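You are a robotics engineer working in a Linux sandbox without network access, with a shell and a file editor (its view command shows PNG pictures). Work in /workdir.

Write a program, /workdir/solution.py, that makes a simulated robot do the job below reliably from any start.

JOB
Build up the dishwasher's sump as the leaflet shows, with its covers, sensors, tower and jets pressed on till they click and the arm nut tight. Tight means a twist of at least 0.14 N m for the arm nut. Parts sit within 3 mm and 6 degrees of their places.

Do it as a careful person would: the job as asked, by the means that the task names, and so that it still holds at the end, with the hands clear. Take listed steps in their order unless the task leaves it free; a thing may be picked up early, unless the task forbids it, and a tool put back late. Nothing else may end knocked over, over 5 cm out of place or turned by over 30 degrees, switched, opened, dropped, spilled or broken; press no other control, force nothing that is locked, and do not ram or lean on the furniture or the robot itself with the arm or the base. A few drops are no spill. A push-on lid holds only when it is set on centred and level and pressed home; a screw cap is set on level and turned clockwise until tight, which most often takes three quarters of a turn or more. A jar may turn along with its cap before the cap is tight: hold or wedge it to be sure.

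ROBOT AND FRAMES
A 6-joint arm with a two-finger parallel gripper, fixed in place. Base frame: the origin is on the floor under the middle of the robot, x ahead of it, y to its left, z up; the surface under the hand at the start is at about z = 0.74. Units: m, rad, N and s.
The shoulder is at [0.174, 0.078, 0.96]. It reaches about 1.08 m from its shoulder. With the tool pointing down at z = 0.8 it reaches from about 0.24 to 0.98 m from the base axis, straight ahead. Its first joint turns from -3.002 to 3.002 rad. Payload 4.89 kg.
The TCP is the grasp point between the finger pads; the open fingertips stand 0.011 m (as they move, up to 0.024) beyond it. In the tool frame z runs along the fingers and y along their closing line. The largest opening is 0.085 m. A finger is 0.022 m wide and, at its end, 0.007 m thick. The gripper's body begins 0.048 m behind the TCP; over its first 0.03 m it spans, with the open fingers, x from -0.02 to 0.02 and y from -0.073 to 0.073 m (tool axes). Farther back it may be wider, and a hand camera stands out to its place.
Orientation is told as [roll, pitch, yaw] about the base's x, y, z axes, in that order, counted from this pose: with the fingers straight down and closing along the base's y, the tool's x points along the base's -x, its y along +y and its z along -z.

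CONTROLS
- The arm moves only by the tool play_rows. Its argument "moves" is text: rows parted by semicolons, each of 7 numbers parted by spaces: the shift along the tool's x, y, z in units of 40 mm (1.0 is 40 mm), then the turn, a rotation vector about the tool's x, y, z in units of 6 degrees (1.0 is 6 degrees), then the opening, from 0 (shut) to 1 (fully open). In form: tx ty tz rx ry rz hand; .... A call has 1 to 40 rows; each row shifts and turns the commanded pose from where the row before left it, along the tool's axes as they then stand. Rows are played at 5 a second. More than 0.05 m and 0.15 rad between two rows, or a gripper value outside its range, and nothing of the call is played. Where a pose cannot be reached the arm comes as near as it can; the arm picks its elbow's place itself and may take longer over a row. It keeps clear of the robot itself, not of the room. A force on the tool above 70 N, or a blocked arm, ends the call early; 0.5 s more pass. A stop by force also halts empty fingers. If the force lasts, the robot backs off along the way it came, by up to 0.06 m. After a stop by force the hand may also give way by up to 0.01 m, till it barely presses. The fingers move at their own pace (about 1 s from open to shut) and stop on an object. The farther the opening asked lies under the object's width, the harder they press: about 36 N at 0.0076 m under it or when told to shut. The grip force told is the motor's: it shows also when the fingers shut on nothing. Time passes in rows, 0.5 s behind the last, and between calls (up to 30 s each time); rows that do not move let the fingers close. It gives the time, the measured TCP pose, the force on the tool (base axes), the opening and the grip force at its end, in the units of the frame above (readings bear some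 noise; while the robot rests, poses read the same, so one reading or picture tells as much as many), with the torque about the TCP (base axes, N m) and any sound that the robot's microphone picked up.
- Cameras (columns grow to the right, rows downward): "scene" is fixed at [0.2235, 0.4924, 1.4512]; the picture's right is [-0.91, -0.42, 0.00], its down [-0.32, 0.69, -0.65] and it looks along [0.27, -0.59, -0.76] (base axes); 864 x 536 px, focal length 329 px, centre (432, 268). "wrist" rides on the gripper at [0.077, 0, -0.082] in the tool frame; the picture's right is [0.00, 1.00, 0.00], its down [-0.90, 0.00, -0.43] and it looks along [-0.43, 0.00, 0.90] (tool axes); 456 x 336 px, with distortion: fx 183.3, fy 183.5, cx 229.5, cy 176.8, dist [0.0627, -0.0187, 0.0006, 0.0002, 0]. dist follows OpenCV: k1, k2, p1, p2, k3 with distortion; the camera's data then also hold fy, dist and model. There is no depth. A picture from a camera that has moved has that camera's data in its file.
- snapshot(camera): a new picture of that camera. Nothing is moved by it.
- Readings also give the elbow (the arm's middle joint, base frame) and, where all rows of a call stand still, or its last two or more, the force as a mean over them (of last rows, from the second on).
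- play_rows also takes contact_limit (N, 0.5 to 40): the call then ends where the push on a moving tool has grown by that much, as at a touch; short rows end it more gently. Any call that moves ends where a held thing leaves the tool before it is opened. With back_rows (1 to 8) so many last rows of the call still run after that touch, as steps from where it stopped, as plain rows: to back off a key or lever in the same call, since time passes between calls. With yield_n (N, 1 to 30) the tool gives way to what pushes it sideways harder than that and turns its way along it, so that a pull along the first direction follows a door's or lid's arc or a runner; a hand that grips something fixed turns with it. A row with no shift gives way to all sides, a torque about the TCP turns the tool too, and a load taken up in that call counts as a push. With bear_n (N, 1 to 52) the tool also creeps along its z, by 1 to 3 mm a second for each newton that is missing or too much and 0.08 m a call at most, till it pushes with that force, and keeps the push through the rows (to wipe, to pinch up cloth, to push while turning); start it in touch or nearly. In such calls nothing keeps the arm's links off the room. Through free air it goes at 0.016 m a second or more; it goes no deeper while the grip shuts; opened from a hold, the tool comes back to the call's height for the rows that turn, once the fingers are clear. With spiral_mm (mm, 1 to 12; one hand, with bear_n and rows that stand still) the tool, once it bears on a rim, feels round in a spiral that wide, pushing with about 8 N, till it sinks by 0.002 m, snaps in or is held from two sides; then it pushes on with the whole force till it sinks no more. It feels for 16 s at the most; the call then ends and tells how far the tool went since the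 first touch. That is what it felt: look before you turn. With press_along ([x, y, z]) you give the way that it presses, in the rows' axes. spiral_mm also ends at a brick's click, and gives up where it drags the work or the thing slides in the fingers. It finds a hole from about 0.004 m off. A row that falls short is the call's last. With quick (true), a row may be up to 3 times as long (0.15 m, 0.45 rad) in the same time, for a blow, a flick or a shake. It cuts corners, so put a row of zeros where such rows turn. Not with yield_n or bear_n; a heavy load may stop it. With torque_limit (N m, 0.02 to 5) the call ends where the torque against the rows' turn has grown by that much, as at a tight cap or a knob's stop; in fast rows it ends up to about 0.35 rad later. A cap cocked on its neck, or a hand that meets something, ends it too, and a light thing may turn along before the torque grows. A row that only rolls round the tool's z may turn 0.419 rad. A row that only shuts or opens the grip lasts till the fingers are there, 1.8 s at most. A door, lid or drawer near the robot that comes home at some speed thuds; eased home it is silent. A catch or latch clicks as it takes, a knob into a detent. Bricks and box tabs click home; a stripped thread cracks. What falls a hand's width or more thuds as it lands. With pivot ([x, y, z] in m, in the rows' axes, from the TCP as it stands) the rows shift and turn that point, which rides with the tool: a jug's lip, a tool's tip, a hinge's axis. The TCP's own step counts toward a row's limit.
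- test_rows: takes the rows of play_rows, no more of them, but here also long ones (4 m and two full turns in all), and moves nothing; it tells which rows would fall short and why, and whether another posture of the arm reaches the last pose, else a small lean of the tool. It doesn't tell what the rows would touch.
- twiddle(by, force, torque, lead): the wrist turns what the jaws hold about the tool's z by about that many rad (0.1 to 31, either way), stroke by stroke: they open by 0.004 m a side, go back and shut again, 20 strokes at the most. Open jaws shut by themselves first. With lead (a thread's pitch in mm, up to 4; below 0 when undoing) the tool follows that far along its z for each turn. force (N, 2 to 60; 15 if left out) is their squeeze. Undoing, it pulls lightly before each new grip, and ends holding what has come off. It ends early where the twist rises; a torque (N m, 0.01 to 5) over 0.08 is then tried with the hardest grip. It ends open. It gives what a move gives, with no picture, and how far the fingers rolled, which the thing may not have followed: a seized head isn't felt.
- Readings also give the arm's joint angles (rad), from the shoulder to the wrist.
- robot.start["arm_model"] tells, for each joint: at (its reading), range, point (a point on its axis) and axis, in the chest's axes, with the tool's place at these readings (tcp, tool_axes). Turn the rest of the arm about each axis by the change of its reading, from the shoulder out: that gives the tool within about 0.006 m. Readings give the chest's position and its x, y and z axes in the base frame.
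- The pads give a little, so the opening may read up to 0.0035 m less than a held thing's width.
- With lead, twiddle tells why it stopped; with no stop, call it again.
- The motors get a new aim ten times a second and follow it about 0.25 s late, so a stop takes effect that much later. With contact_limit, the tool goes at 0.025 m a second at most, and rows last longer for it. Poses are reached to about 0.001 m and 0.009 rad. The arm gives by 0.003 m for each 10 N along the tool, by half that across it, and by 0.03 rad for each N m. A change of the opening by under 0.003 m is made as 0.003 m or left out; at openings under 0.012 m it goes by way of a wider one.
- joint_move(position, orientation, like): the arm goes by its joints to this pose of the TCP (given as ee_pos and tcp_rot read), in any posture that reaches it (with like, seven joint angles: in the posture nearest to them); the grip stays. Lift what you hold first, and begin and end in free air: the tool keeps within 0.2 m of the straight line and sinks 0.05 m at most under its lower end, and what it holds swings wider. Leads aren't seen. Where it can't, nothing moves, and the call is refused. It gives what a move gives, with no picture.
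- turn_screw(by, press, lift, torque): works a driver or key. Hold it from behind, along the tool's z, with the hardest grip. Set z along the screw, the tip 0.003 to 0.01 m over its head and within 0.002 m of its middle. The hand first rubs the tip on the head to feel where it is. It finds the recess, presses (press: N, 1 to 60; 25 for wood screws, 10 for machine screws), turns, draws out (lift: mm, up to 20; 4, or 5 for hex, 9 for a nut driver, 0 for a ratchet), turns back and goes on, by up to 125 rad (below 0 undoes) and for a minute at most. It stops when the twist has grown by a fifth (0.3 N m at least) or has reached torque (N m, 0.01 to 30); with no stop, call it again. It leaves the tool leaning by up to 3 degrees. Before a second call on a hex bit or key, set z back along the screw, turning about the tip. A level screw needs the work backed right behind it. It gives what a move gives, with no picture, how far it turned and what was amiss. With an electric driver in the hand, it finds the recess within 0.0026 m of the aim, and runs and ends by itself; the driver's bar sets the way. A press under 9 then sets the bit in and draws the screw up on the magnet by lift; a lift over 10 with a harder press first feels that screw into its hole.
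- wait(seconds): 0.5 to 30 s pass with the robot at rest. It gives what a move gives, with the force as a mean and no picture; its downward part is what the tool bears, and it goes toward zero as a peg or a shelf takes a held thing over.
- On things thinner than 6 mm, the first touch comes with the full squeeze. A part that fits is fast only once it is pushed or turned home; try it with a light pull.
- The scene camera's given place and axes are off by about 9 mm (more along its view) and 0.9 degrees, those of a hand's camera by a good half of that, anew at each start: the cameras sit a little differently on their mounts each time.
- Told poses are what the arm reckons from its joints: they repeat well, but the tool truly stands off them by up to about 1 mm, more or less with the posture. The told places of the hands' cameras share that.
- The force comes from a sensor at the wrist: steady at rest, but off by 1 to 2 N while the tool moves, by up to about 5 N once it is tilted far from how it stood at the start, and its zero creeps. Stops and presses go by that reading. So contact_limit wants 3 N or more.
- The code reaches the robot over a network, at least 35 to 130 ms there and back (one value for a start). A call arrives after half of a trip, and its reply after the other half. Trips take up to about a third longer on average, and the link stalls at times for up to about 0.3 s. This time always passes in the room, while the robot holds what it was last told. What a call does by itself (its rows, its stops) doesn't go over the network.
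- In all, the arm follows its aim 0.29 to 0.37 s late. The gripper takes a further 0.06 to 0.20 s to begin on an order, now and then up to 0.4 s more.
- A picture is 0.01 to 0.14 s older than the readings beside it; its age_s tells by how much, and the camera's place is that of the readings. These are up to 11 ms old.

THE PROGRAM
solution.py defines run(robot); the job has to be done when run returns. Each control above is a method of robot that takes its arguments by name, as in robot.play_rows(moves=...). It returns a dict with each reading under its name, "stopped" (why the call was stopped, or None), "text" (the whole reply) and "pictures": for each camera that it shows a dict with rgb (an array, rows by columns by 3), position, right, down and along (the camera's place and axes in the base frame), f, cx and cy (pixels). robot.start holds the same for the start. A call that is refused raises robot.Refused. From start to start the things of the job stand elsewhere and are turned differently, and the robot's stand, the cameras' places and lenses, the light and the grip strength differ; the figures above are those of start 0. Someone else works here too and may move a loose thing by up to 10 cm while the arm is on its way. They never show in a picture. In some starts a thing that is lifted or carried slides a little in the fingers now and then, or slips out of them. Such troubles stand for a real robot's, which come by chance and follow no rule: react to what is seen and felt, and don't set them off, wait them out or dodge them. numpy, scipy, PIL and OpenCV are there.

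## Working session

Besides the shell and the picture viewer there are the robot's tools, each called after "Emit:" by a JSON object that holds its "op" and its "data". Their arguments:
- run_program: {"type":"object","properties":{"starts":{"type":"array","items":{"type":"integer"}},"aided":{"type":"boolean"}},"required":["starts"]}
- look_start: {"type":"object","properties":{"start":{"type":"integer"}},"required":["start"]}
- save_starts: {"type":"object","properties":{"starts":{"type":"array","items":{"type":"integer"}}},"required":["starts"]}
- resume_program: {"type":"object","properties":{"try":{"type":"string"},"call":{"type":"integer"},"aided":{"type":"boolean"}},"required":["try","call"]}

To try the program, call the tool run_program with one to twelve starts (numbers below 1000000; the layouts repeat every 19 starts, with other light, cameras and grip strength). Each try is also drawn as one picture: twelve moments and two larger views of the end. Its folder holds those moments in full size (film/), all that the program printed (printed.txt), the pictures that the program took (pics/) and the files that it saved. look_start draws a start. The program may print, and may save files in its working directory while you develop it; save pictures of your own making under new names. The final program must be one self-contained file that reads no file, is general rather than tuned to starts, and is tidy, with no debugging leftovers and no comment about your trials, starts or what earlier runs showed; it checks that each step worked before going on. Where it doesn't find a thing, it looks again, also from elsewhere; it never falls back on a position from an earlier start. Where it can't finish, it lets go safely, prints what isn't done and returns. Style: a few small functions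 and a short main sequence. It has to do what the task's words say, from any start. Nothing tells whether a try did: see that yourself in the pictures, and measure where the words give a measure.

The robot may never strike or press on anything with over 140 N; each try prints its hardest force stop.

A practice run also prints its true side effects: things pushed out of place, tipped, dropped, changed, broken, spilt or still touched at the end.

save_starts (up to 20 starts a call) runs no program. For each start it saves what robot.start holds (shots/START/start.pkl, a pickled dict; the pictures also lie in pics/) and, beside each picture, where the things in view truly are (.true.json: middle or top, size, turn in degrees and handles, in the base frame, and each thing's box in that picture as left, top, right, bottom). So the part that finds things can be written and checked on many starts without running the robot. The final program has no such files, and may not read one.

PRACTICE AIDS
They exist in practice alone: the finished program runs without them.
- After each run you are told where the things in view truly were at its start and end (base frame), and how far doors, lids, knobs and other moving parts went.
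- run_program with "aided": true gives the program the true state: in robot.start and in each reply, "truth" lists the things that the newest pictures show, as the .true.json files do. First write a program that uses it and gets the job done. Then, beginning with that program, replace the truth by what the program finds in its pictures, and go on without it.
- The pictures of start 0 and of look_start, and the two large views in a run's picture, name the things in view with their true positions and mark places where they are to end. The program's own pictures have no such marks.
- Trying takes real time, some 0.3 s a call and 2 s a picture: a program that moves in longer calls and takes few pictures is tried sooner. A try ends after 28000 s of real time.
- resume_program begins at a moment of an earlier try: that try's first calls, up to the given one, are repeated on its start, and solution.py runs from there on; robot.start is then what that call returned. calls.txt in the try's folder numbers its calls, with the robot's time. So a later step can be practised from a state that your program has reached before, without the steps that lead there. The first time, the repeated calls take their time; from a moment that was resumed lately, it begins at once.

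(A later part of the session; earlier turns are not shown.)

Emit:
{"op": "run_program", "data": {"starts": [130,134,132,124,125,127,128,129,133,135], "aided": true}}

```text
start 130: the program ran to its end; ended at 630 s after 411 calls; force stops 0; side effects: none; picture: runs/038_start130/film.png
truly, at the start (base frame, m): dishwasher sump middle [0.717, 0.336, 0.767], turned -90.0 degrees; check valve middle [0.656, -0.018, 0.757], turned 68.0 degrees; drain rotor middle [0.768, 0.131, 0.758], turned -17.0 degrees; flood float middle [0.713, 0.136, 0.754], turned 81.0 degrees; diverter gear middle [0.868, -0.067, 0.748], turned -90.0 degrees; diverter disc middle [0.868, 0.005, 0.751], turned -90.0 degrees; fine filter middle [0.712, 0.629, 0.768], turned 84.0 degrees; flat screen middle [0.855, 0.59, 0.758], turned -90.0 degrees; coarse filter middle [0.735, 0.548, 0.766], turned -90.0 degrees; arm bearing middle [0.665, 0.533, 0.747], turned 64.0 degrees; short spray arm middle [0.76, 0.718, 0.755], turned 0.0 degrees; valve cap middle [0.68, -0.122, 0.75], turned 27.0 degrees; drain cover middle [0.764, 0.01, 0.754], turned 164.0 degrees; float stop middle [0.758, -0.047, 0.751], turned 1.0 degrees; soil sensor middle [0.754, -0.123, 0.753], turned -160.0 degrees; heat probe middle [0.713, -0.201, 0.747], turned -96.0 degrees
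truly, at the end (base frame, m): dishwasher sump middle [0.717, 0.336, 0.767], turned -90.0 degrees; check valve middle [0.656, -0.018, 0.757], turned 68.0 degrees; drain rotor middle [0.768, 0.131, 0.758], turned -17.0 degrees; flood float middle [0.713, 0.136, 0.754], turned 81.0 degrees; diverter gear middle [0.868, -0.067, 0.748], turned -90.0 degrees; diverter disc middle [0.868, 0.005, 0.751], turned -90.0 degrees; fine filter middle [0.712, 0.629, 0.769], turned 84.0 degrees; flat screen middle [0.855, 0.59, 0.758], turned -90.0 degrees; coarse filter middle [0.735, 0.548, 0.766], turned -90.0 degrees; short spray arm middle [0.718, 0.336, 0.846], turned -18.0 degrees; valve cap middle [0.68, -0.122, 0.75], turned 27.0 degrees; drain cover middle [0.764, 0.01, 0.754], turned 164.0 degrees; float stop middle [0.758, -0.047, 0.751], turned 1.0 degrees; soil sensor middle [0.754, -0.123, 0.753], turned -160.0 degrees; heat probe middle [0.713, -0.201, 0.747], turned -96.0 degrees; spray tower middle [0.717, 0.336, 0.818], turned 161.0 degrees
sim 630 wall 2761 X end

start 134: the program ran to its end; ended at 1952 s after 420 calls; force stops 0; side effects: su nut on the floor; picture: runs/038_start134/film.png
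truly, at the start (base frame, m): dishwasher sump middle [0.742, 0.284, 0.767], turned -85.0 degrees; check valve middle [0.78, -0.035, 0.757], turned -139.0 degrees; drain rotor middle [0.816, 0.085, 0.758], turned 19.0 degrees; flood float middle [0.755, 0.065, 0.754], turned -90.0 degrees; diverter gear middle [0.918, -0.117, 0.748], turned -90.0 degrees; diverter disc middle [0.918, -0.045, 0.751], turned -90.0 degrees; fine filter middle [0.785, 0.585, 0.768], turned -90.0 degrees; flat screen middle [0.905, 0.54, 0.758], turned -90.0 degrees; coarse filter middle [0.785, 0.498, 0.766], turned -90.0 degrees; arm bearing middle [0.718, 0.597, 0.747], turned 76.0 degrees; short spray arm middle [0.81, 0.668, 0.755], turned 0.0 degrees; valve cap middle [0.91, -0.205, 0.75], turned 49.0 degrees; drain cover middle [0.83, 0.005, 0.754], turned -90.0 degrees; float stop middle [0.854, -0.205, 0.747], turned -148.0 degrees; soil sensor middle [0.726, -0.054, 0.757], turned -134.0 degrees; heat probe middle [0.793, -0.072, 0.751], turned -91.0 degrees
truly, at the end (base frame, m): dishwasher sump middle [0.742, 0.284, 0.767], turned -85.0 degrees; drain rotor middle [0.816, 0.085, 0.758], turned 18.0 degrees; flood float middle [0.755, 0.065, 0.754], turned -90.0 degrees; diverter gear middle [0.918, -0.117, 0.748], turned -90.0 degrees; diverter disc middle [0.918, -0.045, 0.751], turned -90.0 degrees; fine filter middle [0.786, 0.583, 0.769], turned -90.0 degrees; flat screen middle [0.905, 0.54, 0.758], turned -90.0 degrees; coarse filter middle [0.785, 0.498, 0.766], turned -90.0 degrees; short spray arm middle [0.742, 0.284, 0.845], turned -87.0 degrees; valve cap middle [0.91, -0.205, 0.75], turned 49.0 degrees; drain cover middle [0.83, 0.005, 0.754], turned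 -90.0 degrees; float stop middle [0.854, -0.205, 0.747], turned -148.0 degrees; soil sensor middle [0.726, -0.054, 0.757], turned -135.0 degrees; heat probe middle [0.795, -0.072, 0.751], turned -5.0 degrees; spray tower middle [0.742, 0.284, 0.816], turned -85.0 degrees; end jet middle [0.675, 0.073, 0.75], turned -91.0 degrees
sim 1952 wall 6385 Traceback (most recent call last):
<run_path>.Failure: the arm nut could not be fitted

start 132: the program ran to its end; ended at 1655 s after 383 calls; force stops 0; side effects: none; picture: runs/038_start132/film.png
truly, at the start (base frame, m): dishwasher sump middle [0.699, 0.335, 0.767], turned -83.0 degrees; check valve middle [0.695, -0.136, 0.753], turned 87.0 degrees; drain rotor middle [0.762, 0.109, 0.758], turned 155.0 degrees; flood float middle [0.705, 0.115, 0.754], turned -90.0 degrees; diverter gear middle [0.868, -0.067, 0.748], turned -90.0 degrees; diverter disc middle [0.868, 0.005, 0.751], turned -90.0 degrees; fine filter middle [0.701, 0.647, 0.768], turned -90.0 degrees; flat screen middle [0.855, 0.59, 0.758], turned -90.0 degrees; coarse filter middle [0.748, 0.549, 0.766], turned -6.0 degrees; arm bearing middle [0.642, 0.65, 0.747], turned -90.0 degrees; short spray arm middle [0.76, 0.718, 0.755], turned 0.0 degrees; valve cap middle [0.748, -0.053, 0.754], turned -120.0 degrees; drain cover middle [0.78, 0.055, 0.754], turned -90.0 degrees; soil sensor middle [0.786, -0.005, 0.757], turned 100.0 degrees; heat probe middle [0.753, -0.169, 0.747], turned -67.0 degrees; spray tower middle [0.865, 0.102, 0.788], turned -90.0 degrees
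truly, at the end (base frame, m): dishwasher sump middle [0.699, 0.335, 0.767], turned -83.0 degrees; check valve middle [0.695, -0.136, 0.753], turned 87.0 degrees; drain rotor middle [0.762, 0.109, 0.758], turned 155.0 degrees; flood float middle [0.705, 0.115, 0.754], turned -90.0 degrees; diverter gear middle [0.868, -0.067, 0.748], turned -90.0 degrees; diverter disc middle [0.868, 0.005, 0.751], turned -90.0 degrees; fine filter middle [0.701, 0.647, 0.769], turned -90.0 degrees; flat screen middle [0.855, 0.59, 0.758], turned -90.0 degrees; coarse filter middle [0.748, 0.549, 0.766], turned -6.0 degrees; short spray arm middle [0.897, 0.361, 0.762], turned 103.0 degrees; valve cap middle [0.748, -0.053, 0.754], turned -120.0 degrees; drain cover middle [0.78, 0.055, 0.754], turned -90.0 degrees; soil sensor middle [0.786, -0.005, 0.757], turned 100.0 degrees; spray tower middle [0.869, 0.353, 0.768], turned 155.0 degrees; arm nut middle [0.922, 0.492, 0.747], turned 87.0 degrees; end jet middle [0.654, 0.091, 0.75], turned -98.0 degrees
sim 1655 wall 5834 Traceback (most recent call last):
<run_path>.Failure: the arm nut could not be fitted

start 124: the program ran to its end; ended at 686 s after 429 calls; force stops 0; side effects: none; picture: runs/038_start124/film.png
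truly, at the start (base frame, m): dishwasher sump middle [0.67, 0.33, 0.767], turned -90.0 degrees; check valve middle [0.705, -0.18, 0.753], turned 5.0 degrees; drain rotor middle [0.73, 0.122, 0.758], turned -90.0 degrees; flood float middle [0.624, 0.091, 0.754], turned 114.0 degrees; diverter gear middle [0.818, -0.067, 0.748], turned -90.0 degrees; diverter disc middle [0.818, 0.005, 0.751], turned -90.0 degrees; fine filter middle [0.672, 0.636, 0.768], turned -123.0 degrees; flat screen middle [0.805, 0.59, 0.758], turned -90.0 degrees; coarse filter middle [0.685, 0.548, 0.766], turned -90.0 degrees; arm bearing middle [0.592, 0.65, 0.747], turned -90.0 degrees; short spray arm middle [0.71, 0.718, 0.755], turned 0.0 degrees; valve cap middle [0.628, -0.19, 0.75], turned -137.0 degrees; drain cover middle [0.713, 0.039, 0.754], turned 131.0 degrees; float stop middle [0.735, -0.089, 0.751], turned -109.0 degrees; soil sensor middle [0.78, -0.168, 0.753], turned 57.0 degrees; heat probe middle [0.63, -0.125, 0.747], turned 41.0 degrees
truly, at the end (base frame, m): dishwasher sump middle [0.67, 0.33, 0.767], turned -90.0 degrees; check valve middle [0.705, -0.18, 0.753], turned 5.0 degrees; drain rotor middle [0.73, 0.122, 0.758], turned -90.0 degrees; flood float middle [0.624, 0.091, 0.754], turned 114.0 degrees; diverter gear middle [0.818, -0.067, 0.748], turned -90.0 degrees; diverter disc middle [0.818, 0.005, 0.751], turned -90.0 degrees; fine filter middle [0.672, 0.636, 0.769], turned -123.0 degrees; flat screen middle [0.805, 0.59, 0.758], turned -90.0 degrees; coarse filter middle [0.685, 0.548, 0.766], turned -90.0 degrees; short spray arm middle [0.669, 0.33, 0.846], turned -119.0 degrees; valve cap middle [0.628, -0.19, 0.75], turned -137.0 degrees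; drain cover middle [0.713, 0.039, 0.754], turned 131.0 degrees; float stop middle [0.735, -0.089, 0.751], turned -109.0 degrees; soil sensor middle [0.78, -0.168, 0.753], turned 57.0 degrees; heat probe middle [0.63, -0.125, 0.747], turned 41.0 degrees; spray tower middle [0.67, 0.33, 0.818], turned -121.0 degrees
sim 685 wall 2756 X end

start 125: the program ran to its end; ended at 4066 s after 997 calls; force stops 0; side effects: none; picture: runs/038_start125/film.png
truly, at the start (base frame, m): dishwasher sump middle [0.675, 0.335, 0.767], turned -98.0 degrees; check valve middle [0.71, 0.057, 0.757], turned -105.0 degrees; drain rotor middle [0.779, 0.137, 0.758], turned -109.0 degrees; flood float middle [0.72, 0.123, 0.754], turned 33.0 degrees; diverter gear middle [0.868, -0.067, 0.748], turned -90.0 degrees; diverter disc middle [0.868, 0.005, 0.751], turned -90.0 degrees; fine filter middle [0.735, 0.635, 0.768], turned -90.0 degrees; flat screen middle [0.855, 0.59, 0.758], turned -90.0 degrees; coarse filter middle [0.735, 0.548, 0.766], turned -90.0 degrees; arm bearing middle [0.667, 0.629, 0.747], turned -36.0 degrees; short spray arm middle [0.76, 0.718, 0.755], turned 0.0 degrees; valve cap middle [0.661, -0.009, 0.754], turned 39.0 degrees; drain cover middle [0.78, 0.055, 0.754], turned -90.0 degrees; float stop middle [0.886, -0.157, 0.747], turned 138.0 degrees; soil sensor middle [0.724, -0.172, 0.753], turned 13.0 degrees; heat probe middle [0.73, -0.009, 0.751], turned 60.0 degrees
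truly, at the end (base frame, m): dishwasher sump middle [0.675, 0.335, 0.767], turned -98.0 degrees; check valve middle [0.71, 0.057, 0.757], turned -105.0 degrees; drain rotor middle [0.779, 0.137, 0.758], turned -109.0 degrees; flood float middle [0.72, 0.123, 0.754], turned 33.0 degrees; diverter gear middle [0.868, -0.067, 0.748], turned -90.0 degrees; diverter disc middle [0.868, 0.005, 0.751], turned -90.0 degrees; fine filter middle [0.736, 0.633, 0.769], turned -90.0 degrees; flat screen middle [0.855, 0.59, 0.758], turned -90.0 degrees; coarse filter middle [0.735, 0.548, 0.766], turned -90.0 degrees; arm bearing middle [0.578, 0.243, 0.783], turned -104.0 degrees; short spray arm middle [0.572, 0.23, 0.781], turned 153.0 degrees; valve cap middle [0.661, -0.009, 0.754], turned 39.0 degrees; drain cover middle [0.78, 0.055, 0.754], turned -90.0 degrees; float stop middle [0.886, -0.157, 0.747], turned 138.0 degrees; heat probe middle [0.729, -0.008, 0.751], turned 143.0 degrees; spray tower middle [0.584, 0.257, 0.788], turned -45.0 degrees
sim 4066 wall 13874 Traceback (most recent call last):
<run_path>.Failure: the arm nut could not be fitted

start 127: the program ran to its end; ended at 791 s after 320 calls; force stops 0; side effects: none; picture: runs/038_start127/film.png
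truly, at the start (base frame, m): dishwasher sump middle [0.648, 0.277, 0.767], turned -90.0 degrees; check valve middle [0.682, -0.049, 0.757], turned -171.0 degrees; drain rotor middle [0.73, 0.072, 0.758], turned -90.0 degrees; flood float middle [0.672, 0.051, 0.754], turned 92.0 degrees; diverter gear middle [0.818, -0.117, 0.748], turned -90.0 degrees; diverter disc middle [0.818, -0.045, 0.751], turned -90.0 degrees; fine filter middle [0.709, 0.584, 0.768], turned -106.0 degrees; flat screen middle [0.805, 0.54, 0.758], turned -90.0 degrees; coarse filter middle [0.685, 0.498, 0.766], turned -90.0 degrees; arm bearing middle [0.612, 0.473, 0.747], turned -43.0 degrees; short spray arm middle [0.71, 0.668, 0.755], turned 0.0 degrees; valve cap middle [0.637, -0.231, 0.75], turned 148.0 degrees; drain cover middle [0.73, 0.005, 0.754], turned -90.0 degrees; float stop middle [0.732, -0.083, 0.751], turned 159.0 degrees; soil sensor middle [0.79, -0.188, 0.753], turned -111.0 degrees; heat probe middle [0.846, -0.211, 0.747], turned 44.0 degrees
truly, at the end (base frame, m): dishwasher sump middle [0.648, 0.277, 0.767], turned -90.0 degrees; check valve middle [0.682, -0.049, 0.757], turned -171.0 degrees; drain rotor middle [0.73, 0.072, 0.758], turned -90.0 degrees; flood float middle [0.672, 0.051, 0.754], turned 92.0 degrees; diverter gear middle [0.818, -0.117, 0.748], turned -90.0 degrees; diverter disc middle [0.818, -0.045, 0.751], turned -90.0 degrees; fine filter middle [0.709, 0.584, 0.769], turned -106.0 degrees; flat screen middle [0.805, 0.54, 0.758], turned -90.0 degrees; coarse filter middle [0.685, 0.498, 0.766], turned -90.0 degrees; short spray arm middle [0.649, 0.277, 0.846], turned 108.0 degrees; valve cap middle [0.637, -0.231, 0.75],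 turned 148.0 degrees; drain cover middle [0.73, 0.005, 0.754], turned -90.0 degrees; float stop middle [0.732, -0.083, 0.751], turned 159.0 degrees; soil sensor middle [0.79, -0.188, 0.753], turned -111.0 degrees; heat probe middle [0.846, -0.211, 0.747], turned 44.0 degrees; spray tower middle [0.648, 0.277, 0.818], turned -76.0 degrees
sim 790 wall 2883 Traceback (most recent call last):
<run_path>.Failure: the arm nut could not be fitted

start 128: the program ran to its end; ended at 712 s after 453 calls; force stops 12, the hardest at 108 N; side effects: su nut is still touched; picture: runs/038_start128/film.png
truly, at the start (base frame, m): dishwasher sump middle [0.64, 0.229, 0.767], turned -99.0 degrees; check valve middle [0.62, -0.057, 0.757], turned 85.0 degrees; drain rotor middle [0.73, 0.022, 0.758], turned -90.0 degrees; flood float middle [0.661, 0.035, 0.754], turned 42.0 degrees; diverter gear middle [0.818, -0.167, 0.748], turned -90.0 degrees; diverter disc middle [0.818, -0.095, 0.751], turned -90.0 degrees; fine filter middle [0.703, 0.536, 0.768], turned 128.0 degrees; flat screen middle [0.805, 0.49, 0.758], turned -90.0 degrees; coarse filter middle [0.685, 0.448, 0.766], turned -90.0 degrees; arm bearing middle [0.576, 0.542, 0.747], turned -29.0 degrees; short spray arm middle [0.71, 0.618, 0.755], turned 0.0 degrees; valve cap middle [0.711, -0.13, 0.754], turned 135.0 degrees; drain cover middle [0.698, -0.065, 0.754], turned 115.0 degrees; float stop middle [0.714, -0.269, 0.747], turned 106.0 degrees; soil sensor middle [0.804, -0.245, 0.753], turned -103.0 degrees; heat probe middle [0.606, -0.128, 0.751], turned -45.0 degrees
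truly, at the end (base frame, m): dishwasher sump middle [0.64, 0.229, 0.767], turned -99.0 degrees; diverter gear middle [0.818, -0.167, 0.748], turned -90.0 degrees; diverter disc middle [0.818, -0.095, 0.751], turned -90.0 degrees; fine filter middle [0.703, 0.536, 0.769], turned 127.0 degrees; flat screen middle [0.805, 0.49, 0.758], turned -90.0 degrees; coarse filter middle [0.685, 0.448, 0.766], turned -90.0 degrees; short spray arm middle [0.496, 0.256, 0.814], turned 3.0 degrees; spray tower middle [0.496, 0.256, 0.784], turned -153.0 degrees; arm nut middle [0.469, 0.252, 0.835], turned -170.0 degrees; blue filter tray middle [0.71, 0.53, 0.746], turned -90.0 degrees; blue valve tray middle [0.71, -0.07, 0.747], turned -90.0 degrees
sim 712 wall 3107 Traceback (most recent call last):
<run_path>.Failure: the arm nut could not be fitted

start 129: the program ran to its end; ended at 702 s after 463 calls; force stops 0; side effects: none; picture: runs/038_start129/film.png
truly, at the start (base frame, m): dishwasher sump middle [0.669, 0.29, 0.767], turned -89.0 degrees; check valve middle [0.863, -0.226, 0.753], turned -82.0 degrees; drain rotor middle [0.776, 0.096, 0.758], turned 10.0 degrees; flood float middle [0.705, 0.065, 0.754], turned -90.0 degrees; diverter gear middle [0.868, -0.117, 0.748], turned -90.0 degrees; diverter disc middle [0.868, -0.045, 0.751], turned -90.0 degrees; fine filter middle [0.735, 0.585, 0.768], turned -90.0 degrees; flat screen middle [0.855, 0.54, 0.758], turned -90.0 degrees; coarse filter middle [0.735, 0.498, 0.766], turned -90.0 degrees; arm bearing middle [0.642, 0.6, 0.747], turned -90.0 degrees; short spray arm middle [0.76, 0.668, 0.755], turned 0.0 degrees; valve cap middle [0.747, -0.241, 0.75], turned -146.0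 degrees; drain cover middle [0.78, 0.005, 0.754], turned -90.0 degrees; float stop middle [0.703, -0.177, 0.747], turned 131.0 degrees; soil sensor middle [0.762, -0.102, 0.757], turned 115.0 degrees; heat probe middle [0.695, -0.213, 0.747], turned 178.0 degrees
truly, at the end (base frame, m): dishwasher sump middle [0.669, 0.29, 0.767], turned -89.0 degrees; check valve middle [0.863, -0.226, 0.753], turned -82.0 degrees; drain rotor middle [0.776, 0.096, 0.758], turned 10.0 degrees; flood float middle [0.705, 0.065, 0.754], turned -90.0 degrees; diverter gear middle [0.868, -0.117, 0.748], turned -90.0 degrees; diverter disc middle [0.868, -0.045, 0.751], turned -90.0 degrees; fine filter middle [0.735, 0.585, 0.769], turned -90.0 degrees; flat screen middle [0.855, 0.54, 0.758], turned -90.0 degrees; coarse filter middle [0.735, 0.498, 0.766], turned -90.0 degrees; short spray arm middle [0.668, 0.289, 0.846], turned -40.0 degrees; valve cap middle [0.747, -0.241, 0.75], turned -146.0 degrees; drain cover middle [0.78, 0.005, 0.754], turned -90.0 degrees; float stop middle [0.703, -0.177, 0.747], turned 131.0 degrees; soil sensor middle [0.762, -0.102, 0.757], turned 115.0 degrees; heat probe middle [0.695, -0.213, 0.747], turned 178.0 degrees; spray tower middle [0.669, 0.29, 0.818], turned -44.0 degrees
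sim 702 wall 2851 X end

start 133: the program ran to its end; ended at 755 s after 266 calls; force stops 0; side effects: none; picture: runs/038_start133/film.png
truly, at the start (base frame, m): dishwasher sump middle [0.648, 0.182, 0.767], turned -87.0 degrees; check valve middle [0.612, -0.233, 0.757], turned 26.0 degrees; drain rotor middle [0.73, -0.028, 0.758], turned -90.0 degrees; flood float middle [0.664, -0.013, 0.754], turned 49.0 degrees; diverter gear middle [0.824, -0.283, 0.744], turned 13.0 degrees; diverter disc middle [0.818, -0.145, 0.751], turned -90.0 degrees; fine filter middle [0.671, 0.481, 0.768], turned -109.0 degrees; flat screen middle [0.805, 0.44, 0.758], turned -90.0 degrees; coarse filter middle [0.685, 0.398, 0.766], turned -90.0 degrees; arm bearing middle [0.59, 0.519, 0.747], turned 93.0 degrees; short spray arm middle [0.71, 0.568, 0.755], turned 0.0 degrees; valve cap middle [0.767, -0.32, 0.75], turned -39.0 degrees; drain cover middle [0.727, -0.111, 0.754], turned 169.0 degrees; float stop middle [0.668, -0.299, 0.747], turned 151.0 degrees; soil sensor middle [0.708, -0.231, 0.757], turned -3.0 degrees; heat probe middle [0.72, -0.19, 0.751], turned 80.0 degrees
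truly, at the end (base frame, m): dishwasher sump middle [0.648, 0.182, 0.767], turned -87.0 degrees; check valve middle [0.612, -0.233, 0.757], turned 25.0 degrees; drain rotor middle [0.73, -0.028, 0.758], turned -90.0 degrees; flood float middle [0.664, -0.013, 0.754], turned 49.0 degrees; diverter gear middle [0.824, -0.283, 0.744], turned 13.0 degrees; diverter disc middle [0.818, -0.145, 0.751], turned -90.0 degrees; fine filter middle [0.671, 0.481, 0.769], turned -109.0 degrees; flat screen middle [0.805, 0.44, 0.758], turned -90.0 degrees; coarse filter middle [0.685, 0.398, 0.766], turned -90.0 degrees; short spray arm middle [0.649, 0.182, 0.846], turned 147.0 degrees; valve cap middle [0.767, -0.32, 0.75], turned -39.0 degrees; drain cover middle [0.727, -0.111, 0.754], turned 169.0 degrees; soil sensor middle [0.708, -0.231, 0.757], turned -3.0 degrees; heat probe middle [0.721, -0.188, 0.751], turned 53.0 degrees; spray tower middle [0.648, 0.182, 0.818], turned 146.0 degrees; arm nut middle [0.648, 0.182, 0.869], turned -18.0 degrees
sim 755 wall 2608 Traceback (most recent call last):
<run_path>.Failure: the arm nut could not be fitted

start 135: the program ran to its end; ended at 912 s after 374 calls; force stops 0; side effects: none; picture: runs/038_start135/film.png
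truly, at the start (base frame, m): dishwasher sump middle [0.656, 0.188, 0.767], turned -95.0 degrees; check valve middle [0.613, -0.173, 0.757], turned -75.0 degrees; drain rotor middle [0.73, -0.028, 0.758], turned -90.0 degrees; flood float middle [0.655, -0.035, 0.754], turned -90.0 degrees; diverter gear middle [0.818, -0.217, 0.748], turned -90.0 degrees; diverter disc middle [0.818, -0.145, 0.751], turned -90.0 degrees; fine filter middle [0.681, 0.488, 0.768], turned -89.0 degrees; flat screen middle [0.802, 0.445, 0.758], turned -89.0 degrees; coarse filter middle [0.708, 0.391, 0.766], turned -112.0 degrees; arm bearing middle [0.604, 0.368, 0.747], turned -105.0 degrees; short spray arm middle [0.705, 0.572, 0.755], turned 1.0 degrees; valve cap middle [0.683, -0.204, 0.754], turned -106.0 degrees; drain cover middle [0.73, -0.095, 0.754], turned -90.0 degrees; float stop middle [0.732, -0.312, 0.747], turned 168.0 degrees; soil sensor middle [0.722, -0.146, 0.757], turned 89.0 degrees; heat probe middle [0.618, -0.296, 0.747], turned -110.0 degrees
truly, at the end (base frame, m): dishwasher sump middle [0.656, 0.188, 0.767], turned -95.0 degrees; check valve middle [0.613, -0.173, 0.757], turned -76.0 degrees; drain rotor middle [0.73, -0.028, 0.758], turned -90.0 degrees; flood float middle [0.655, -0.035, 0.754], turned -90.0 degrees; diverter gear middle [0.818, -0.217, 0.748], turned -90.0 degrees; diverter disc middle [0.818, -0.145, 0.751], turned -90.0 degrees; fine filter middle [0.681, 0.488, 0.769], turned -89.0 degrees; flat screen middle [0.802, 0.445, 0.758], turned -89.0 degrees; coarse filter middle [0.708, 0.391, 0.766], turned -112.0 degrees; short spray arm middle [0.655, 0.188, 0.846], turned -81.0 degrees; valve cap middle [0.683, -0.204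, 0.754], turned -106.0 degrees; drain cover middle [0.73, -0.095, 0.754], turned -90.0 degrees; float stop middle [0.732, -0.312, 0.747], turned 168.0 degrees; soil sensor middle [0.722, -0.146, 0.757], turned 89.0 degrees; heat probe middle [0.618, -0.296, 0.747], turned -110.0 degrees; spray tower middle [0.656, 0.188, 0.818], turned 99.0 degrees
sim 912 wall 3507 Traceback (most recent call last):
<run_path>.Failure: the arm nut could not be fitted
```

```bash
cd /workdir; cp tmp/solution_run032.py solution.py; for d in runs/038_*; do echo $d; grep "X trial\|X fell\|X refit\|Error\|Failure" $d/log.txt | cut -c5-150 | sed 's/  */ /g'; done
```

```text
runs/038_start124
trial 1.0 0.7 [-0.9 -0.2 -0.2] [-0.8 -0.3] nut [-670. -330. -128.] -1 tower 0.0 -1 pops 0 0 1 [ 0.7 0.5 -0.3]
fell (array([0., 0., 0.]), -1)
refitted (array([0., 0., 0.]), -1)
trial 1.0 2.0 [ 0.3 -1.1 -1.5] [ 0.3 -1. ] nut [-671. -330. -128.] -1 tower 0.0 -1 pops 0 0 0 [ 0.9 0.6 -1. ]
fell (array([0., 0., 0.]), -1)
refitted (array([0., 0., 0.]), -1)
trial 1.0 3.5 [-0. -1.1 -3.8] [ 0. -1.1] nut [-671. -330. -128.] -1 tower 0.0 -1 pops 0 0 0 [ 1.1 0.5 -1.6]
fell (array([0., 0., 0.]), -1)
refitted (array([0., 0., 0.]), -1)
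trial 1.8 0.7 [-0. -1.6 -0.4] [ 0.1 -1.6] nut [-671. -330. -128.] -1 tower 0.0 -1 pops 0 0 0 [ 0.4 0.2 -1.2]
fell (array([0., 0., 0.]), -1)
refitted (array([0., 0., 0.]), -1)
trial 1.8 2.0 [-0.4 1. -2.5] [0.5 2.1] nut [-671. -330. -128.] -1 tower 0.0 -1 pops 0 0 0 [ 0.5 0.4 -1.5]
fell (array([0., 0., 0.]), -1)
refitted (array([0., 0., 0.]), -1)
trial 1.8 3.5 [-0. 1.3 -3.4] [-0.1 1.3] nut [-671. -330. -128.] -1 tower 0.0 -1 pops 0 0 0 [ 0.6 0.9 -1.5]
fell (array([0., 0., 0.]), -1)
refitted (array([0., 0., 0.]), -1)
trial 2.5 0.7 [ 0.3 -1.5 -0.5] [ 0.5 -2.6] nut [-670. -330. -128.] -1 tower 0.0 -1 pops 0 0 0 [ 0.3 1. -1.3]
fell (array([0., 0., 0.]), -1)
refitted (array([0., 0., 0.]), -1)
trial 2.5 2.0 [ 2.4 0.1 -2.1] [2.4 0.1] nut [-670. -330. -128.] -1 tower 0.0 -1 pops 0 0 0 [ 0.7 0.8 -1.4]
fell (array([0., 0., 0.]), -1)
refitted (array([0., 0., 0.]), -1)
trial 2.5 3.5 [ 0.1 -2.2 -4.4] [ 0.2 -3.1] nut [-671. -330. -128.] -1 tower 0.0 -1 pops 0 0 0 [ 0.5 0.4 -1. ]
fell (array([0., 0., 0.]), -1)
refitted (array([0., 0., 0.]), -1)
trial 3.2 0.7 [ 0.1 -2.2 -0.5] [ 0.1 -3.3] nut [-671. -330. -128.] -1 tower 0.0 -1 pops 0 0 0 [ 0.8 0.7 -1. ]
fell (array([0., 0., 0.]), -1)
refitted (array([0., 0., 0.]), -1)
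trial 3.2 2.0 [ 3.2 -0.4 -1.5] [ 3.2 -0.3] nut [-671. -331. -128.] -1 tower 0.0 -1 pops 0 0 0 [ 1.2 0.7 -1.4]
fell (array([0., 0., 0.]), -1)
refitted (array([0., 0., 0.]), -1)
trial 3.2 3.5 [-0.3 2.9 -4.5] [-0.4 3.6] nut [-671. -330. -128.] -1 tower 0.0 -1 pops 0 0 0 [ 0.6 0.1 -1.1]
fell (array([0., 0., 0.]), -1)
refitted (array([0., 0., 0.]), -1)
trial 4.0 0.7 [-4.1 -0.5 -1. ] [-4. -0.4] nut [-671. -330. -128.] -1 tower 0.0 -1 pops 0 0 0 [ 0.6 0.6 -0.9]
fell (array([0., 0., 0.]), -1)
refitted (array([0., 0., 0.]), -1)
trial 4.0 2.0 [-0.2 -4.2 -5.2] [-0.2 -4.3] nut [-671. -330. -128.] -1 tower 0.0 -1 pops 0 0 0 [ 0.5 0.6 -0.8]
fell (array([0., 0., 0.]), -1)
refitted (array([0., 0., 0.]), -1)
runs/038_start125
trial 1.0 0.7 [ 1.1 -0.3 -1. ] [ 1. -0.4] nut [-675. -334. -128.] -1 tower 0.0 -1 pops 0 0 0 [ 0.1 -0.1 -0.2]
fell (array([0., 0., 0.]), -1)
refitted (array([0., 0., 0.]), -1)
trial 1.0 2.0 [-1.3 0.2 -0.7] [-1.3 0.2] nut [-675. -335. -128.] -1 tower 0.0 -1 pops 0 0 0 [ 0.4 -0.1 0. ]
fell (array([0., 0., 0.]), -1)
refitted (array([0., 0., 0.]), -1)
trial 1.0 3.5 [-0.1 -0.8 -3.6] [-0.1 -0.8] nut [-675. -335. -128.] -1 tower 0.0 -1 pops 0 0 0 [ 0. -0.6 -1.5]
fell (array([0., 0., 0.]), -1)
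refitted (array([0., 0., 0.]), -1)
trial 1.8 0.7 [ 1.2 -0.2 -0.4] [ 2.4 -0.3] nut [-675. -335. -128.] -1 tower 0.0 -1 pops 0 0 0 [ 0. -0.1 -1.4]
fell (array([0., 0., 0.]), -1)
refitted (array([0., 0., 0.]), -1)
trial 1.8 2.0 [-0. -1.6 -2. ] [ 0. -2.] nut [-675. -335. -128.] -1 tower 0.0 -1 pops 0 0 0 [ 0.3 -0.5 -1.7]
fell (array([0., 0., 0.]), -1)
refitted (array([0., 0., 0.]), -1)
trial 1.8 3.5 [ 0.1 1.4 -2.9] [0.2 1.3] nut [-675. -335. -128.] -1 tower 0.0 -1 pops 0 0 0 [-0.1 0.1 -1.2]
fell (array([0., 0., 0.]), -1)
refitted (array([0., 0., 0.]), -1)
trial 2.5 0.7 [ 0.1 -1.4 -0.8] [ 0. -2.7] nut [-675. -335. -128.] -1 tower 0.0 -1 pops 0 0 0 [-0.1 -0.4 -1.4]
fell (array([0., 0., 0.]), -1)
refitted (array([0., 0., 0.]), -1)
trial 2.5 2.0 [-2.6 0.4 -1.9] [-2.3 0.2] nut [-675. -335. -128.] -1 tower 0.0 -1 pops 0 0 0 [ 0.2 -0.3 -1.3]
fell (array([0., 0., 0.]), -1)
refitted (array([0., 0., 0.]), -1)
trial 2.5 3.5 [ 2.4 0.1 -4.2] [2.8 0.1] nut [-675. -335. -128.] -1 tower 0.0 -1 pops 0 0 0 [ 0. 0.1 -1.2]
fell (array([0., 0., 0.]), -1)
refitted (array([0., 0., 0.]), -1)
trial 3.2 0.7 [ 3.2 -0.1 -0.8] [ 3.2 -0.1] nut [-675. -335. -128.] -1 tower 0.0 -1 pops 0 0 0 [-0.1 0.3 -1.3]
fell (array([0., 0., 0.]), -1)
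raise Failure(f"the {part.name} could not be fitted")
_path>.Failure: the arm nut could not be fitted
runs/038_start127
trial 1.0 0.7 [-0.1 -0.3 0. ] [ 0.6 -1.2] nut [-648. -276. -128.] -1 tower 76.0 0 pops 0 0 0 [-0.5 -0.3 0.3]
fell (array([0., 0., 0.]), -1)
refitted (array([0., 0., 0.]), -1)
trial 1.0 2.0 [-1.5 -0.3 -0.8] [-1.4 -0.2] nut [-648. -277. -128.] -1 tower 76.0 0 pops 0 0 0 [-0.3 -1.1 -0.7]
fell (array([0., 0., 0.]), -1)
refitted (array([0., 0., 0.]), -1)
trial 1.0 3.5 [-0.8 -0.3 -3.2] [-0.9 -0.2] nut [-648. -277. -128.] -1 tower 78.0 0 pops 0 0 0 [-1.1 -1.9 -1.9]
fell (array([0., 0., 0.]), -1)
refitted (array([0., 0., 0.]), -1)
trial 1.8 0.7 [ 0.3 1.1 -1. ] [0.5 2.2] nut [-648. -277. -128.] -1 tower 78.0 0 pops 0 0 0 [-0.4 -0.9 -1.8]
fell (array([0., 0., 0.]), -1)
refitted (array([0., 0., 0.]), -1)
trial 1.8 2.0 [-1.1 0.5 -2.2] [-1.7 -0.2] nut [-648. -277. -128.] -1 tower 78.0 0 pops 0 0 0 [ 0.2 -1.3 -1.4]
fell (array([0., 0., 0.]), -1)
refitted (array([0., 0., 0.]), -1)
trial 1.8 3.5 [-1.7 0.3 -3.9] [-1.7 0.3] nut [-648. -277. -128.] -1 tower 78.0 0 pops 0 0 0 [-1.2 -1.4 -1.7]
fell (array([0., 0., 0.]), -1)
raise Failure(f"the {part.name} could not be fitted")
_path>.Failure: the arm nut could not be fitted
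runs/038_start128
trial 1.0 0.7 [-0.4 0.3 -1. ] [0.6 1.1] nut [-640. -229. -128.] -1 tower 0.0 -1 pops 0 0 0 [ 0.2 0. -0.6]
fell (array([0., 0., 0.]), -1)
refitted (array([0., 0., 0.]), -1)
trial 1.0 2.0 [ 0.1 1.2 -0.1] [0.1 1.2] nut [-640. -229. -128.] -1 tower 0.0 -1 pops 0 0 0 [ 0.3 -0.3 0. ]
fell (array([0., 0., 0.]), -1)
refitted (array([0., 0., 0.]), -1)
trial 1.0 3.5 [-0.4 -1.2 -4. ] [-0.4 -1.2] nut [-640. -230. -128.] -1 tower 0.0 -1 pops 0 0 0 [ 0. -0.4 -1.9]
fell (array([0., 0., 0.]), -1)
refitted (array([0., 0., 0.]), -1)
trial 1.8 0.7 [-1.3 -0.2 -0.3] [-1.3 -0.2] nut [-640. -230. -128.] -1 tower 0.0 -1 pops 0 0 0 [ 0.3 0.1 -1.6]
fell (array([0., 0., 0.]), -1)
refitted (array([0., 0., 0.]), -1)
trial 1.8 2.0 [ 1.2 0.1 -2. ] [ 1.5 -0. ] nut [-640. -230. -128.] -1 tower 0.0 -1 pops 0 0 0 [ 0.2 -0.1 -1.9]
fell (array([0., 0., 0.]), -1)
refitted (array([0., 0., 0.]), -1)
trial 1.8 3.5 [-1.4 -0.6 -3.8] [-2. 0.5] nut [-640. -230. -128.] -1 tower 0.0 -1 pops 0 0 0 [ 0. 0. -1.6]
fell (array([0., 0., 0.]), -1)
refitted (array([0., 0., 0.]), -1)
trial 2.5 0.7 [ 2.3 0.9 -0.5] [2.3 0.9] nut [-640. -230. -128.] -1 tower 0.0 -1 pops 0 0 0 [ 0.1 -0.1 -1.8]
fell (array([0., 0., 0.]), -1)
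refitted (array([0., 0., 0.]), -1)
trial 2.5 2.0 [ 2.4 -0.1 -1.7] [ 2.4 -0.1] nut [-640. -230. -128.] -1 tower 0.0 -1 pops 0 0 0 [-0.1 -0.5 -1.7]
fell (array([0., 0., 0.]), -1)
refitted (array([0., 0., 0.]), -1)
trial 2.5 3.5 [ 1.7 0.1 -3.8] [ 2. -0.1] nut [-640. -230. -128.] -1 tower 0.0 -1 pops 0 0 0 [ 0.3 -0.3 -1.9]
fell (array([0., 0., 0.]), -1)
refitted (array([0., 0., 0.]), -1)
trial 3.2 0.7 [ 4.8 0.3 -5.3] [4.9 0.4] nut [-640. -230. -128.] -1 tower 0.0 -1 pops 0 0 0 [-0.3 -0.5 -1.8]
fell (array([0., 0., 0.]), -1)
refitted (array([0., 0., 0.]), -1)
trial 3.2 2.0 [-2.6 0.2 -1.5] [-2.8 0.2] nut [-640. -230. -128.] -1 tower 0.0 -1 pops 0 0 0 [ 0.1 -0.2 -1.4]
fell (array([0., 0., 0.]), -1)
refitted (array([0., 0., 0.]), -1)
trial 3.2 3.5 [ 0.4 -2.8 -4.2] [ 0.3 -2.8] nut [-640. -230. -128.] -1 tower 0.0 -1 pops 0 0 0 [ 0.2 -0.3 -1.4]
fell (array([0., 0., 0.]), -1)
refitted (array([0., 0., 0.]), -1)
trial 4.0 0.7 [-4.2 0.1 -5.8] [-4.2 0.2] nut [-640. -230. -128.] -1 tower 0.0 -1 pops 0 0 0 [ 0.2 0.1 -1.9]
fell (array([0., 0., 0.]), -1)
raise Failure(f"the {part.name} could not be fitted")
_path>.Failure: the arm nut could not be fitted
runs/038_start129
trial 1.0 0.7 [ 0.1 0.3 -1.1] [0.1 0.3] nut [-668. -289. -128.] -1 tower 0.0 -1 pops 0 0 0 [-0.4 -0.4 -0.2]
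fell (array([0., 0., 0.]), -1)
refitted (array([0., 0., 0.]), -1)
trial 1.0 2.0 [-0.1 0.7 -0.9] [-0.1 0.9] nut [-668. -289. -128.] -1 tower 0.0 -1 pops 0 0 0 [-0.3 -0.2 0.7]
fell (array([0., 0., 0.]), -1)
refitted (array([0., 0., 0.]), -1)
trial 1.0 3.5 [ 1. 0. -3.6] [1. 0.] nut [-668. -289. -128.] -1 tower 0.0 -1 pops 0 0 0 [ 0.5 0.6 -2.1]
fell (array([0., 0., 0.]), -1)
refitted (array([0., 0., 0.]), -1)
trial 1.8 0.7 [ 1.7 -0. -0.8] [ 1.7 -0. ] nut [-668. -289. -128.] -1 tower 0.0 -1 pops 0 0 0 [ 0.4 0.2 -1.1]
fell (array([0., 0., 0.]), -1)
refitted (array([0., 0., 0.]), -1)
trial 1.8 2.0 [-1.1 0.2 -1.8] [-2.1 -0.2] nut [-668. -289. -128.] -1 tower 0.0 -1 pops 0 0 0 [ 0. 0.4 -1.3]
fell (array([0., 0., 0.]), -1)
refitted (array([0., 0., 0.]), -1)
trial 1.8 3.5 [ 1.4 -0. -3.3] [ 1.9 -0.1] nut [-668. -289. -128.] -1 tower 0.0 -1 pops 0 0 0 [ 1.1 0.4 -0.8]
fell (array([0., 0., 0.]), -1)
refitted (array([0., 0., 0.]), -1)
trial 2.5 0.7 [-2.3 -0.2 -0.4] [-2.3 -0.2] nut [-668. -289. -128.] -1 tower 0.0 -1 pops 0 0 0 [ 0.4 -0.2 -0.9]
fell (array([0., 0., 0.]), -1)
refitted (array([0., 0., 0.]), -1)
trial 2.5 2.0 [ 0.4 -1.6 -1.3] [ 0.5 -2.6] nut [-668. -289. -128.] -1 tower 0.0 -1 pops 0 0 0 [ 0.2 -0.3 -0.8]
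fell (array([0., 0., 0.]), -1)
refitted (array([0., 0., 0.]), -1)
trial 2.5 3.5 [-2.3 0.2 -3.5] [-2.7 -0.1] nut [-668. -289. -128.] -1 tower 0.0 -1 pops 0 0 0 [ 0.3 -0.2 -1.3]
fell (array([0., 0., 0.]), -1)
refitted (array([0., 0., 0.]), -1)
trial 3.2 0.7 [-2.8 -0.1 -0.5] [-2.7 -0.1] nut [-668. -289. -128.] -1 tower 0.0 -1 pops 0 0 0 [ 0.3 0.2 -1.2]
fell (array([0., 0., 0.]), -1)
refitted (array([0., 0., 0.]), -1)
trial 3.2 2.0 [ 0.3 -2.7 -3.5] [ 0.2 -2.7] nut [-668. -289. -128.] -1 tower 0.0 -1 pops 0 0 0 [ 0.6 0.2 -1.1]
fell (array([0., 0., 0.]), -1)
refitted (array([0., 0., 0.]), -1)
trial 3.2 3.5 [ 2.4 -0.1 -4.2] [3.5 0.2] nut [-668. -289. -128.] -1 tower 0.0 -1 pops 0 0 0 [ 0.2 0.6 -1. ]
fell (array([0., 0., 0.]), -1)
refitted (array([0., 0., 0.]), -1)
trial 4.0 0.7 [ 0.1 -3. -0.7] [ 0.1 -2.9] nut [-668. -289. -128.] -1 tower 0.0 -1 pops 0 0 0 [ 0.2 0.7 -1.8]
fell (array([0., 0., 0.]), -1)
refitted (array([0., 0., 0.]), -1)
trial 4.0 2.0 [ 0.3 -3.7 -4.4] [ 0.3 -3.8] nut [-668. -289. -128.] -1 tower 0.0 -1 pops 0 0 0 [ 0.1 0.3 -0.9]
fell (array([0., 0., 0.]), -1)
refitted (array([0., 0., 0.]), -1)
runs/038_start130
trial 1.0 0.7 [ 0.1 0.9 -1.6] [-0.3 1.5] nut [-717. -335. -128.] -1 tower 0.0 -1 pops 1 1 0 [ 0.3 -0.6 -1.3]
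fell (array([0., 0., 0.]), -1)
refitted (array([0., 0., 0.]), -1)
trial 1.0 2.0 [ 1. 0.3 -2.2] [1. 0.3] nut [-717. -335. -128.] -1 tower 0.0 -1 pops 0 0 0 [ 0.7 -0.4 -0.7]
fell (array([0., 0., 0.]), -1)
refitted (array([0., 0., 0.]), -1)
trial 1.0 3.5 [-0.8 0.1 -4.1] [-0.8 0.1] nut [-717. -335. -128.] -1 tower 0.0 -1 pops 0 0 0 [ 0. -0.4 -1.1]
fell (array([0., 0., 0.]), -1)
refitted (array([0., 0., 0.]), -1)
trial 1.8 0.7 [-1.3 -0.3 -1.6] [-1.7 0.2] nut [-717. -335. -128.] -1 tower 0.0 -1 pops 0 0 0 [ 0.4 -0.3 -1. ]
fell (array([0., 0., 0.]), -1)
refitted (array([0., 0., 0.]), -1)
trial 1.8 2.0 [-0.1 -1.1 -1.9] [ 0.5 -2.2] nut [-717. -335. -128.] -1 tower 0.0 -1 pops 0 0 0 [ 0. -0.8 -0.6]
fell (array([0., 0., 0.]), -1)
refitted (array([0., 0., 0.]), -1)
trial 1.8 3.5 [ 0.2 1.7 -4.5] [0.3 1.5] nut [-717. -335. -128.] -1 tower 0.0 -1 pops 0 0 0 [ 0.6 -0.5 -1.5]
fell (array([0., 0., 0.]), -1)
refitted (array([0., 0., 0.]), -1)
trial 2.5 0.7 [ 2.4 0.1 -0.5] [2.6 0.2] nut [-717. -335. -128.] -1 tower 0.0 -1 pops 0 0 0 [ 0.7 -0.6 -1.3]
fell (array([0., 0., 0.]), -1)
refitted (array([0., 0., 0.]), -1)
trial 2.5 2.0 [ 0.1 2. -2.8] [-0.4 2.7] nut [-717. -335. -128.] -1 tower 0.0 -1 pops 0 0 0 [ 0.1 -0.6 -0.8]
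fell (array([0., 0., 0.]), -1)
refitted (array([0., 0., 0.]), -1)
trial 2.5 3.5 [ 1.9 0.1 -3.9] [ 3.2 -0.4] nut [-717. -335. -128.] -1 tower 0.0 -1 pops 0 0 0 [ 0. -0.6 -1.2]
fell (array([0., 0., 0.]), -1)
refitted (array([0., 0., 0.]), -1)
trial 3.2 0.7 [-3. 0.3 -0.9] [-4. -0.1] nut [-717. -335. -128.] -1 tower 0.0 -1 pops 0 0 0 [-0.3 -0.4 -0.9]
fell (array([0., 0., 0.]), -1)
refitted (array([0., 0., 0.]), -1)
trial 3.2 2.0 [ 3.1 0.2 -1.3] [3.1 0.1] nut [-717. -335. -128.] -1 tower 0.0 -1 pops 0 0 0 [-0.3 -0.9 -0.9]
fell (array([0., 0., 0.]), -1)
refitted (array([0., 0., 0.]), -1)
trial 3.2 3.5 [ 3.5 -0.2 -4.1] [ 3.4 -0.3] nut [-717. -335. -128.] -1 tower 0.0 -1 pops 0 0 0 [-0.3 -0.5 -1. ]
fell (array([0., 0., 0.]), -1)
refitted (array([0., 0., 0.]), -1)
trial 4.0 0.7 [ 0. 3.8 -3.1] [-0.1 3.9] nut [-717. -335. -128.] -1 tower 0.0 -1 pops 0 0 0 [ 0.2 -0.8 -1.2]
fell (array([0., 0., 0.]), -1)
refitted (array([0., 0., 0.]), -1)
runs/038_start132
trial 1.0 0.7 [-0.9 -0.3 -0.4] [-0.9 -0.3] nut [-1. 2. 0.] 0 tower 76.0 0 pops 0 0 0 [ 0. -0.4 -0.1]
trial 1.0 2.0 [-1.2 -0.4 -1.9] [-1.2 -0.4] nut [-1. 1. 1.] 0 tower 78.0 0 pops 1 1 0 [ 0.1 -0.3 -1. ]
trial 1.0 3.5 [ 0.3 -1.5 -3.2] [ 0.4 -1.5] nut [-1. 1. 1.] 0 tower 78.0 0 pops 0 0 0 [-0.1 -0.3 -1.1]
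trial 1.8 0.7 [ 0.2 -1.4 -0.4] [ 0. -1.9] nut [-1. 2. 1.] 0 tower 78.0 0 pops 0 0 0 [ 0.3 -0.4 -1.2]
trial 1.8 2.0 [-1.5 -0.1 -2.3] [-1.5 -0.1] nut [-1. 2. 1.] 0 tower 78.0 0 pops 0 0 0 [ 0.1 -0.3 -1.5]
trial 1.8 3.5 [ 1.7 -0.1 -4.4] [ 1.6 -0. ] nut [-1. 2. 1.] 0 tower 78.0 0 pops 0 0 0 [ 0.2 -0.1 -1.2]
trial 2.5 0.7 [-2.4 0. -0.6] [-2.4 0. ] nut [-1. 1. 1.] 0 tower 78.0 0 pops 0 0 0 [ 0.1 0.2 -1.2]
trial 2.5 2.0 [ 2. -0.1 -1.8] [ 2. -0.1] nut [-1. 1. 1.] 0 tower 78.0 0 pops 0 0 0 [ 0. -0.2 -1.5]
trial 2.5 3.5 [-2.1 -0.2 -3.9] [-1.9 -0. ] nut [-1. 2. 1.] 0 tower 78.0 0 pops 0 0 0 [ 0.3 -0.1 -1.6]
trial 3.2 0.7 [ 0.2 3.7 -5.2] [0.2 3.7] nut [-1. -7. 5.] 3 tower 82.0 3 pops 0 0 0 [ 0.2 -0.6 -1.4]
fell (array([696., 322., 131.]), 6)
raise Failure(f"the {part.name} could not be fitted")
_path>.Failure: the arm nut could not be fitted
runs/038_start133
trial 1.0 0.7 [-0.6 -0.1 -1. ] [-1.2 -0.2] nut [-648. -181. -128.] -1 tower 0.0 -1 pops 0 0 0 [-0.3 -0.5 0.1]
fell (array([0., 0., 0.]), -1)
refitted (array([0., 0., 0.]), -1)
trial 1.0 2.0 [ 0.2 -0.9 0.1] [ 0.2 -0.9] nut [-648. -181. -128.] -1 tower 0.0 -1 pops 0 0 0 [-1. -0.7 0.2]
fell (array([0., 0., 0.]), -1)
refitted (array([0., 0., 0.]), -1)
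trial 1.0 3.5 [-0.1 -0.7 -3.1] [-0.1 -0.7] nut [-649. -181. -128.] -1 tower 0.0 -1 pops 0 0 0 [-0.7 -0.6 -1.1]
fell (array([0., 0., 0.]), -1)
refitted (array([0., 0., 0.]), -1)
trial 1.8 0.7 [-0.2 -1.4 -0.9] [-0.1 -1.4] nut [-648. -181. -128.] -1 tower 0.0 -1 pops 0 0 0 [-0.2 -0.6 -1. ]
fell (array([0., 0., 0.]), -1)
raise Failure(f"the {part.name} could not be fitted")
_path>.Failure: the arm nut could not be fitted
runs/038_start134
trial 1.0 0.7 [ 0.1 -0.7 -0.8] [ 0.1 -0.7] nut [-743. -283. -128.] -1 tower 0.0 -1 pops 0 0 0 [ 0.2 -0.6 -1.3]
fell (array([0., 0., 0.]), -1)
raise Failure(f"the {part.name} could not be fitted")
_path>.Failure: the arm nut could not be fitted
runs/038_start135
trial 1.0 0.7 [-0.4 -0.5 -1.3] [-1.3 -0.4] nut [-656. -187. -128.] -1 tower 0.0 -1 pops 1 1 0 [ 0.2 -0.2 -1.5]
fell (array([0., 0., 0.]), -1)
refitted (array([0., 0., 0.]), -1)
trial 1.0 2.0 [ 1.1 0.1 -1.6] [1. 0.1] nut [-656. -187. -128.] -1 tower 0.0 -1 pops 0 0 0 [ 0.3 0.2 -1.3]
fell (array([0., 0., 0.]), -1)
refitted (array([0., 0., 0.]), -1)
trial 1.0 3.5 [-1. -0.2 -3.4] [-1.1 -0.2] nut [-656. -188. -128.] -1 tower 0.0 -1 pops 0 0 0 [ 0.4 0.6 -0.8]
fell (array([0., 0., 0.]), -1)
refitted (array([0., 0., 0.]), -1)
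trial 1.8 0.7 [ 0.3 -1. -1.1] [ 0.4 -1. ] nut [-656. -188. -128.] -1 tower 0.0 -1 pops 0 0 0 [ 0.7 0. -1.6]
fell (array([0., 0., 0.]), -1)
refitted (array([0., 0., 0.]), -1)
trial 1.8 2.0 [ 1.5 -0.2 -2.1] [ 2.4 -0.3] nut [-656. -188. -128.] -1 tower 0.0 -1 pops 0 0 0 [ 0.4 0.2 -1.2]
fell (array([0., 0., 0.]), -1)
refitted (array([0., 0., 0.]), -1)
trial 1.8 3.5 [ 0.1 1.6 -3.8] [0. 1.5] nut [-656. -188. -128.] -1 tower 0.0 -1 pops 0 0 0 [ 1. -0.3 -1.4]
fell (array([0., 0., 0.]), -1)
refitted (array([0., 0., 0.]), -1)
trial 2.5 0.7 [-0. -1.5 -0.7] [ 0.1 -2.5] nut [-656. -187. -128.] -1 tower 0.0 -1 pops 0 0 0 [ 0.9 0. -1.4]
fell (array([0., 0., 0.]), -1)
raise Failure(f"the {part.name} could not be fitted")
_path>.Failure: the arm nut could not be fitted
```

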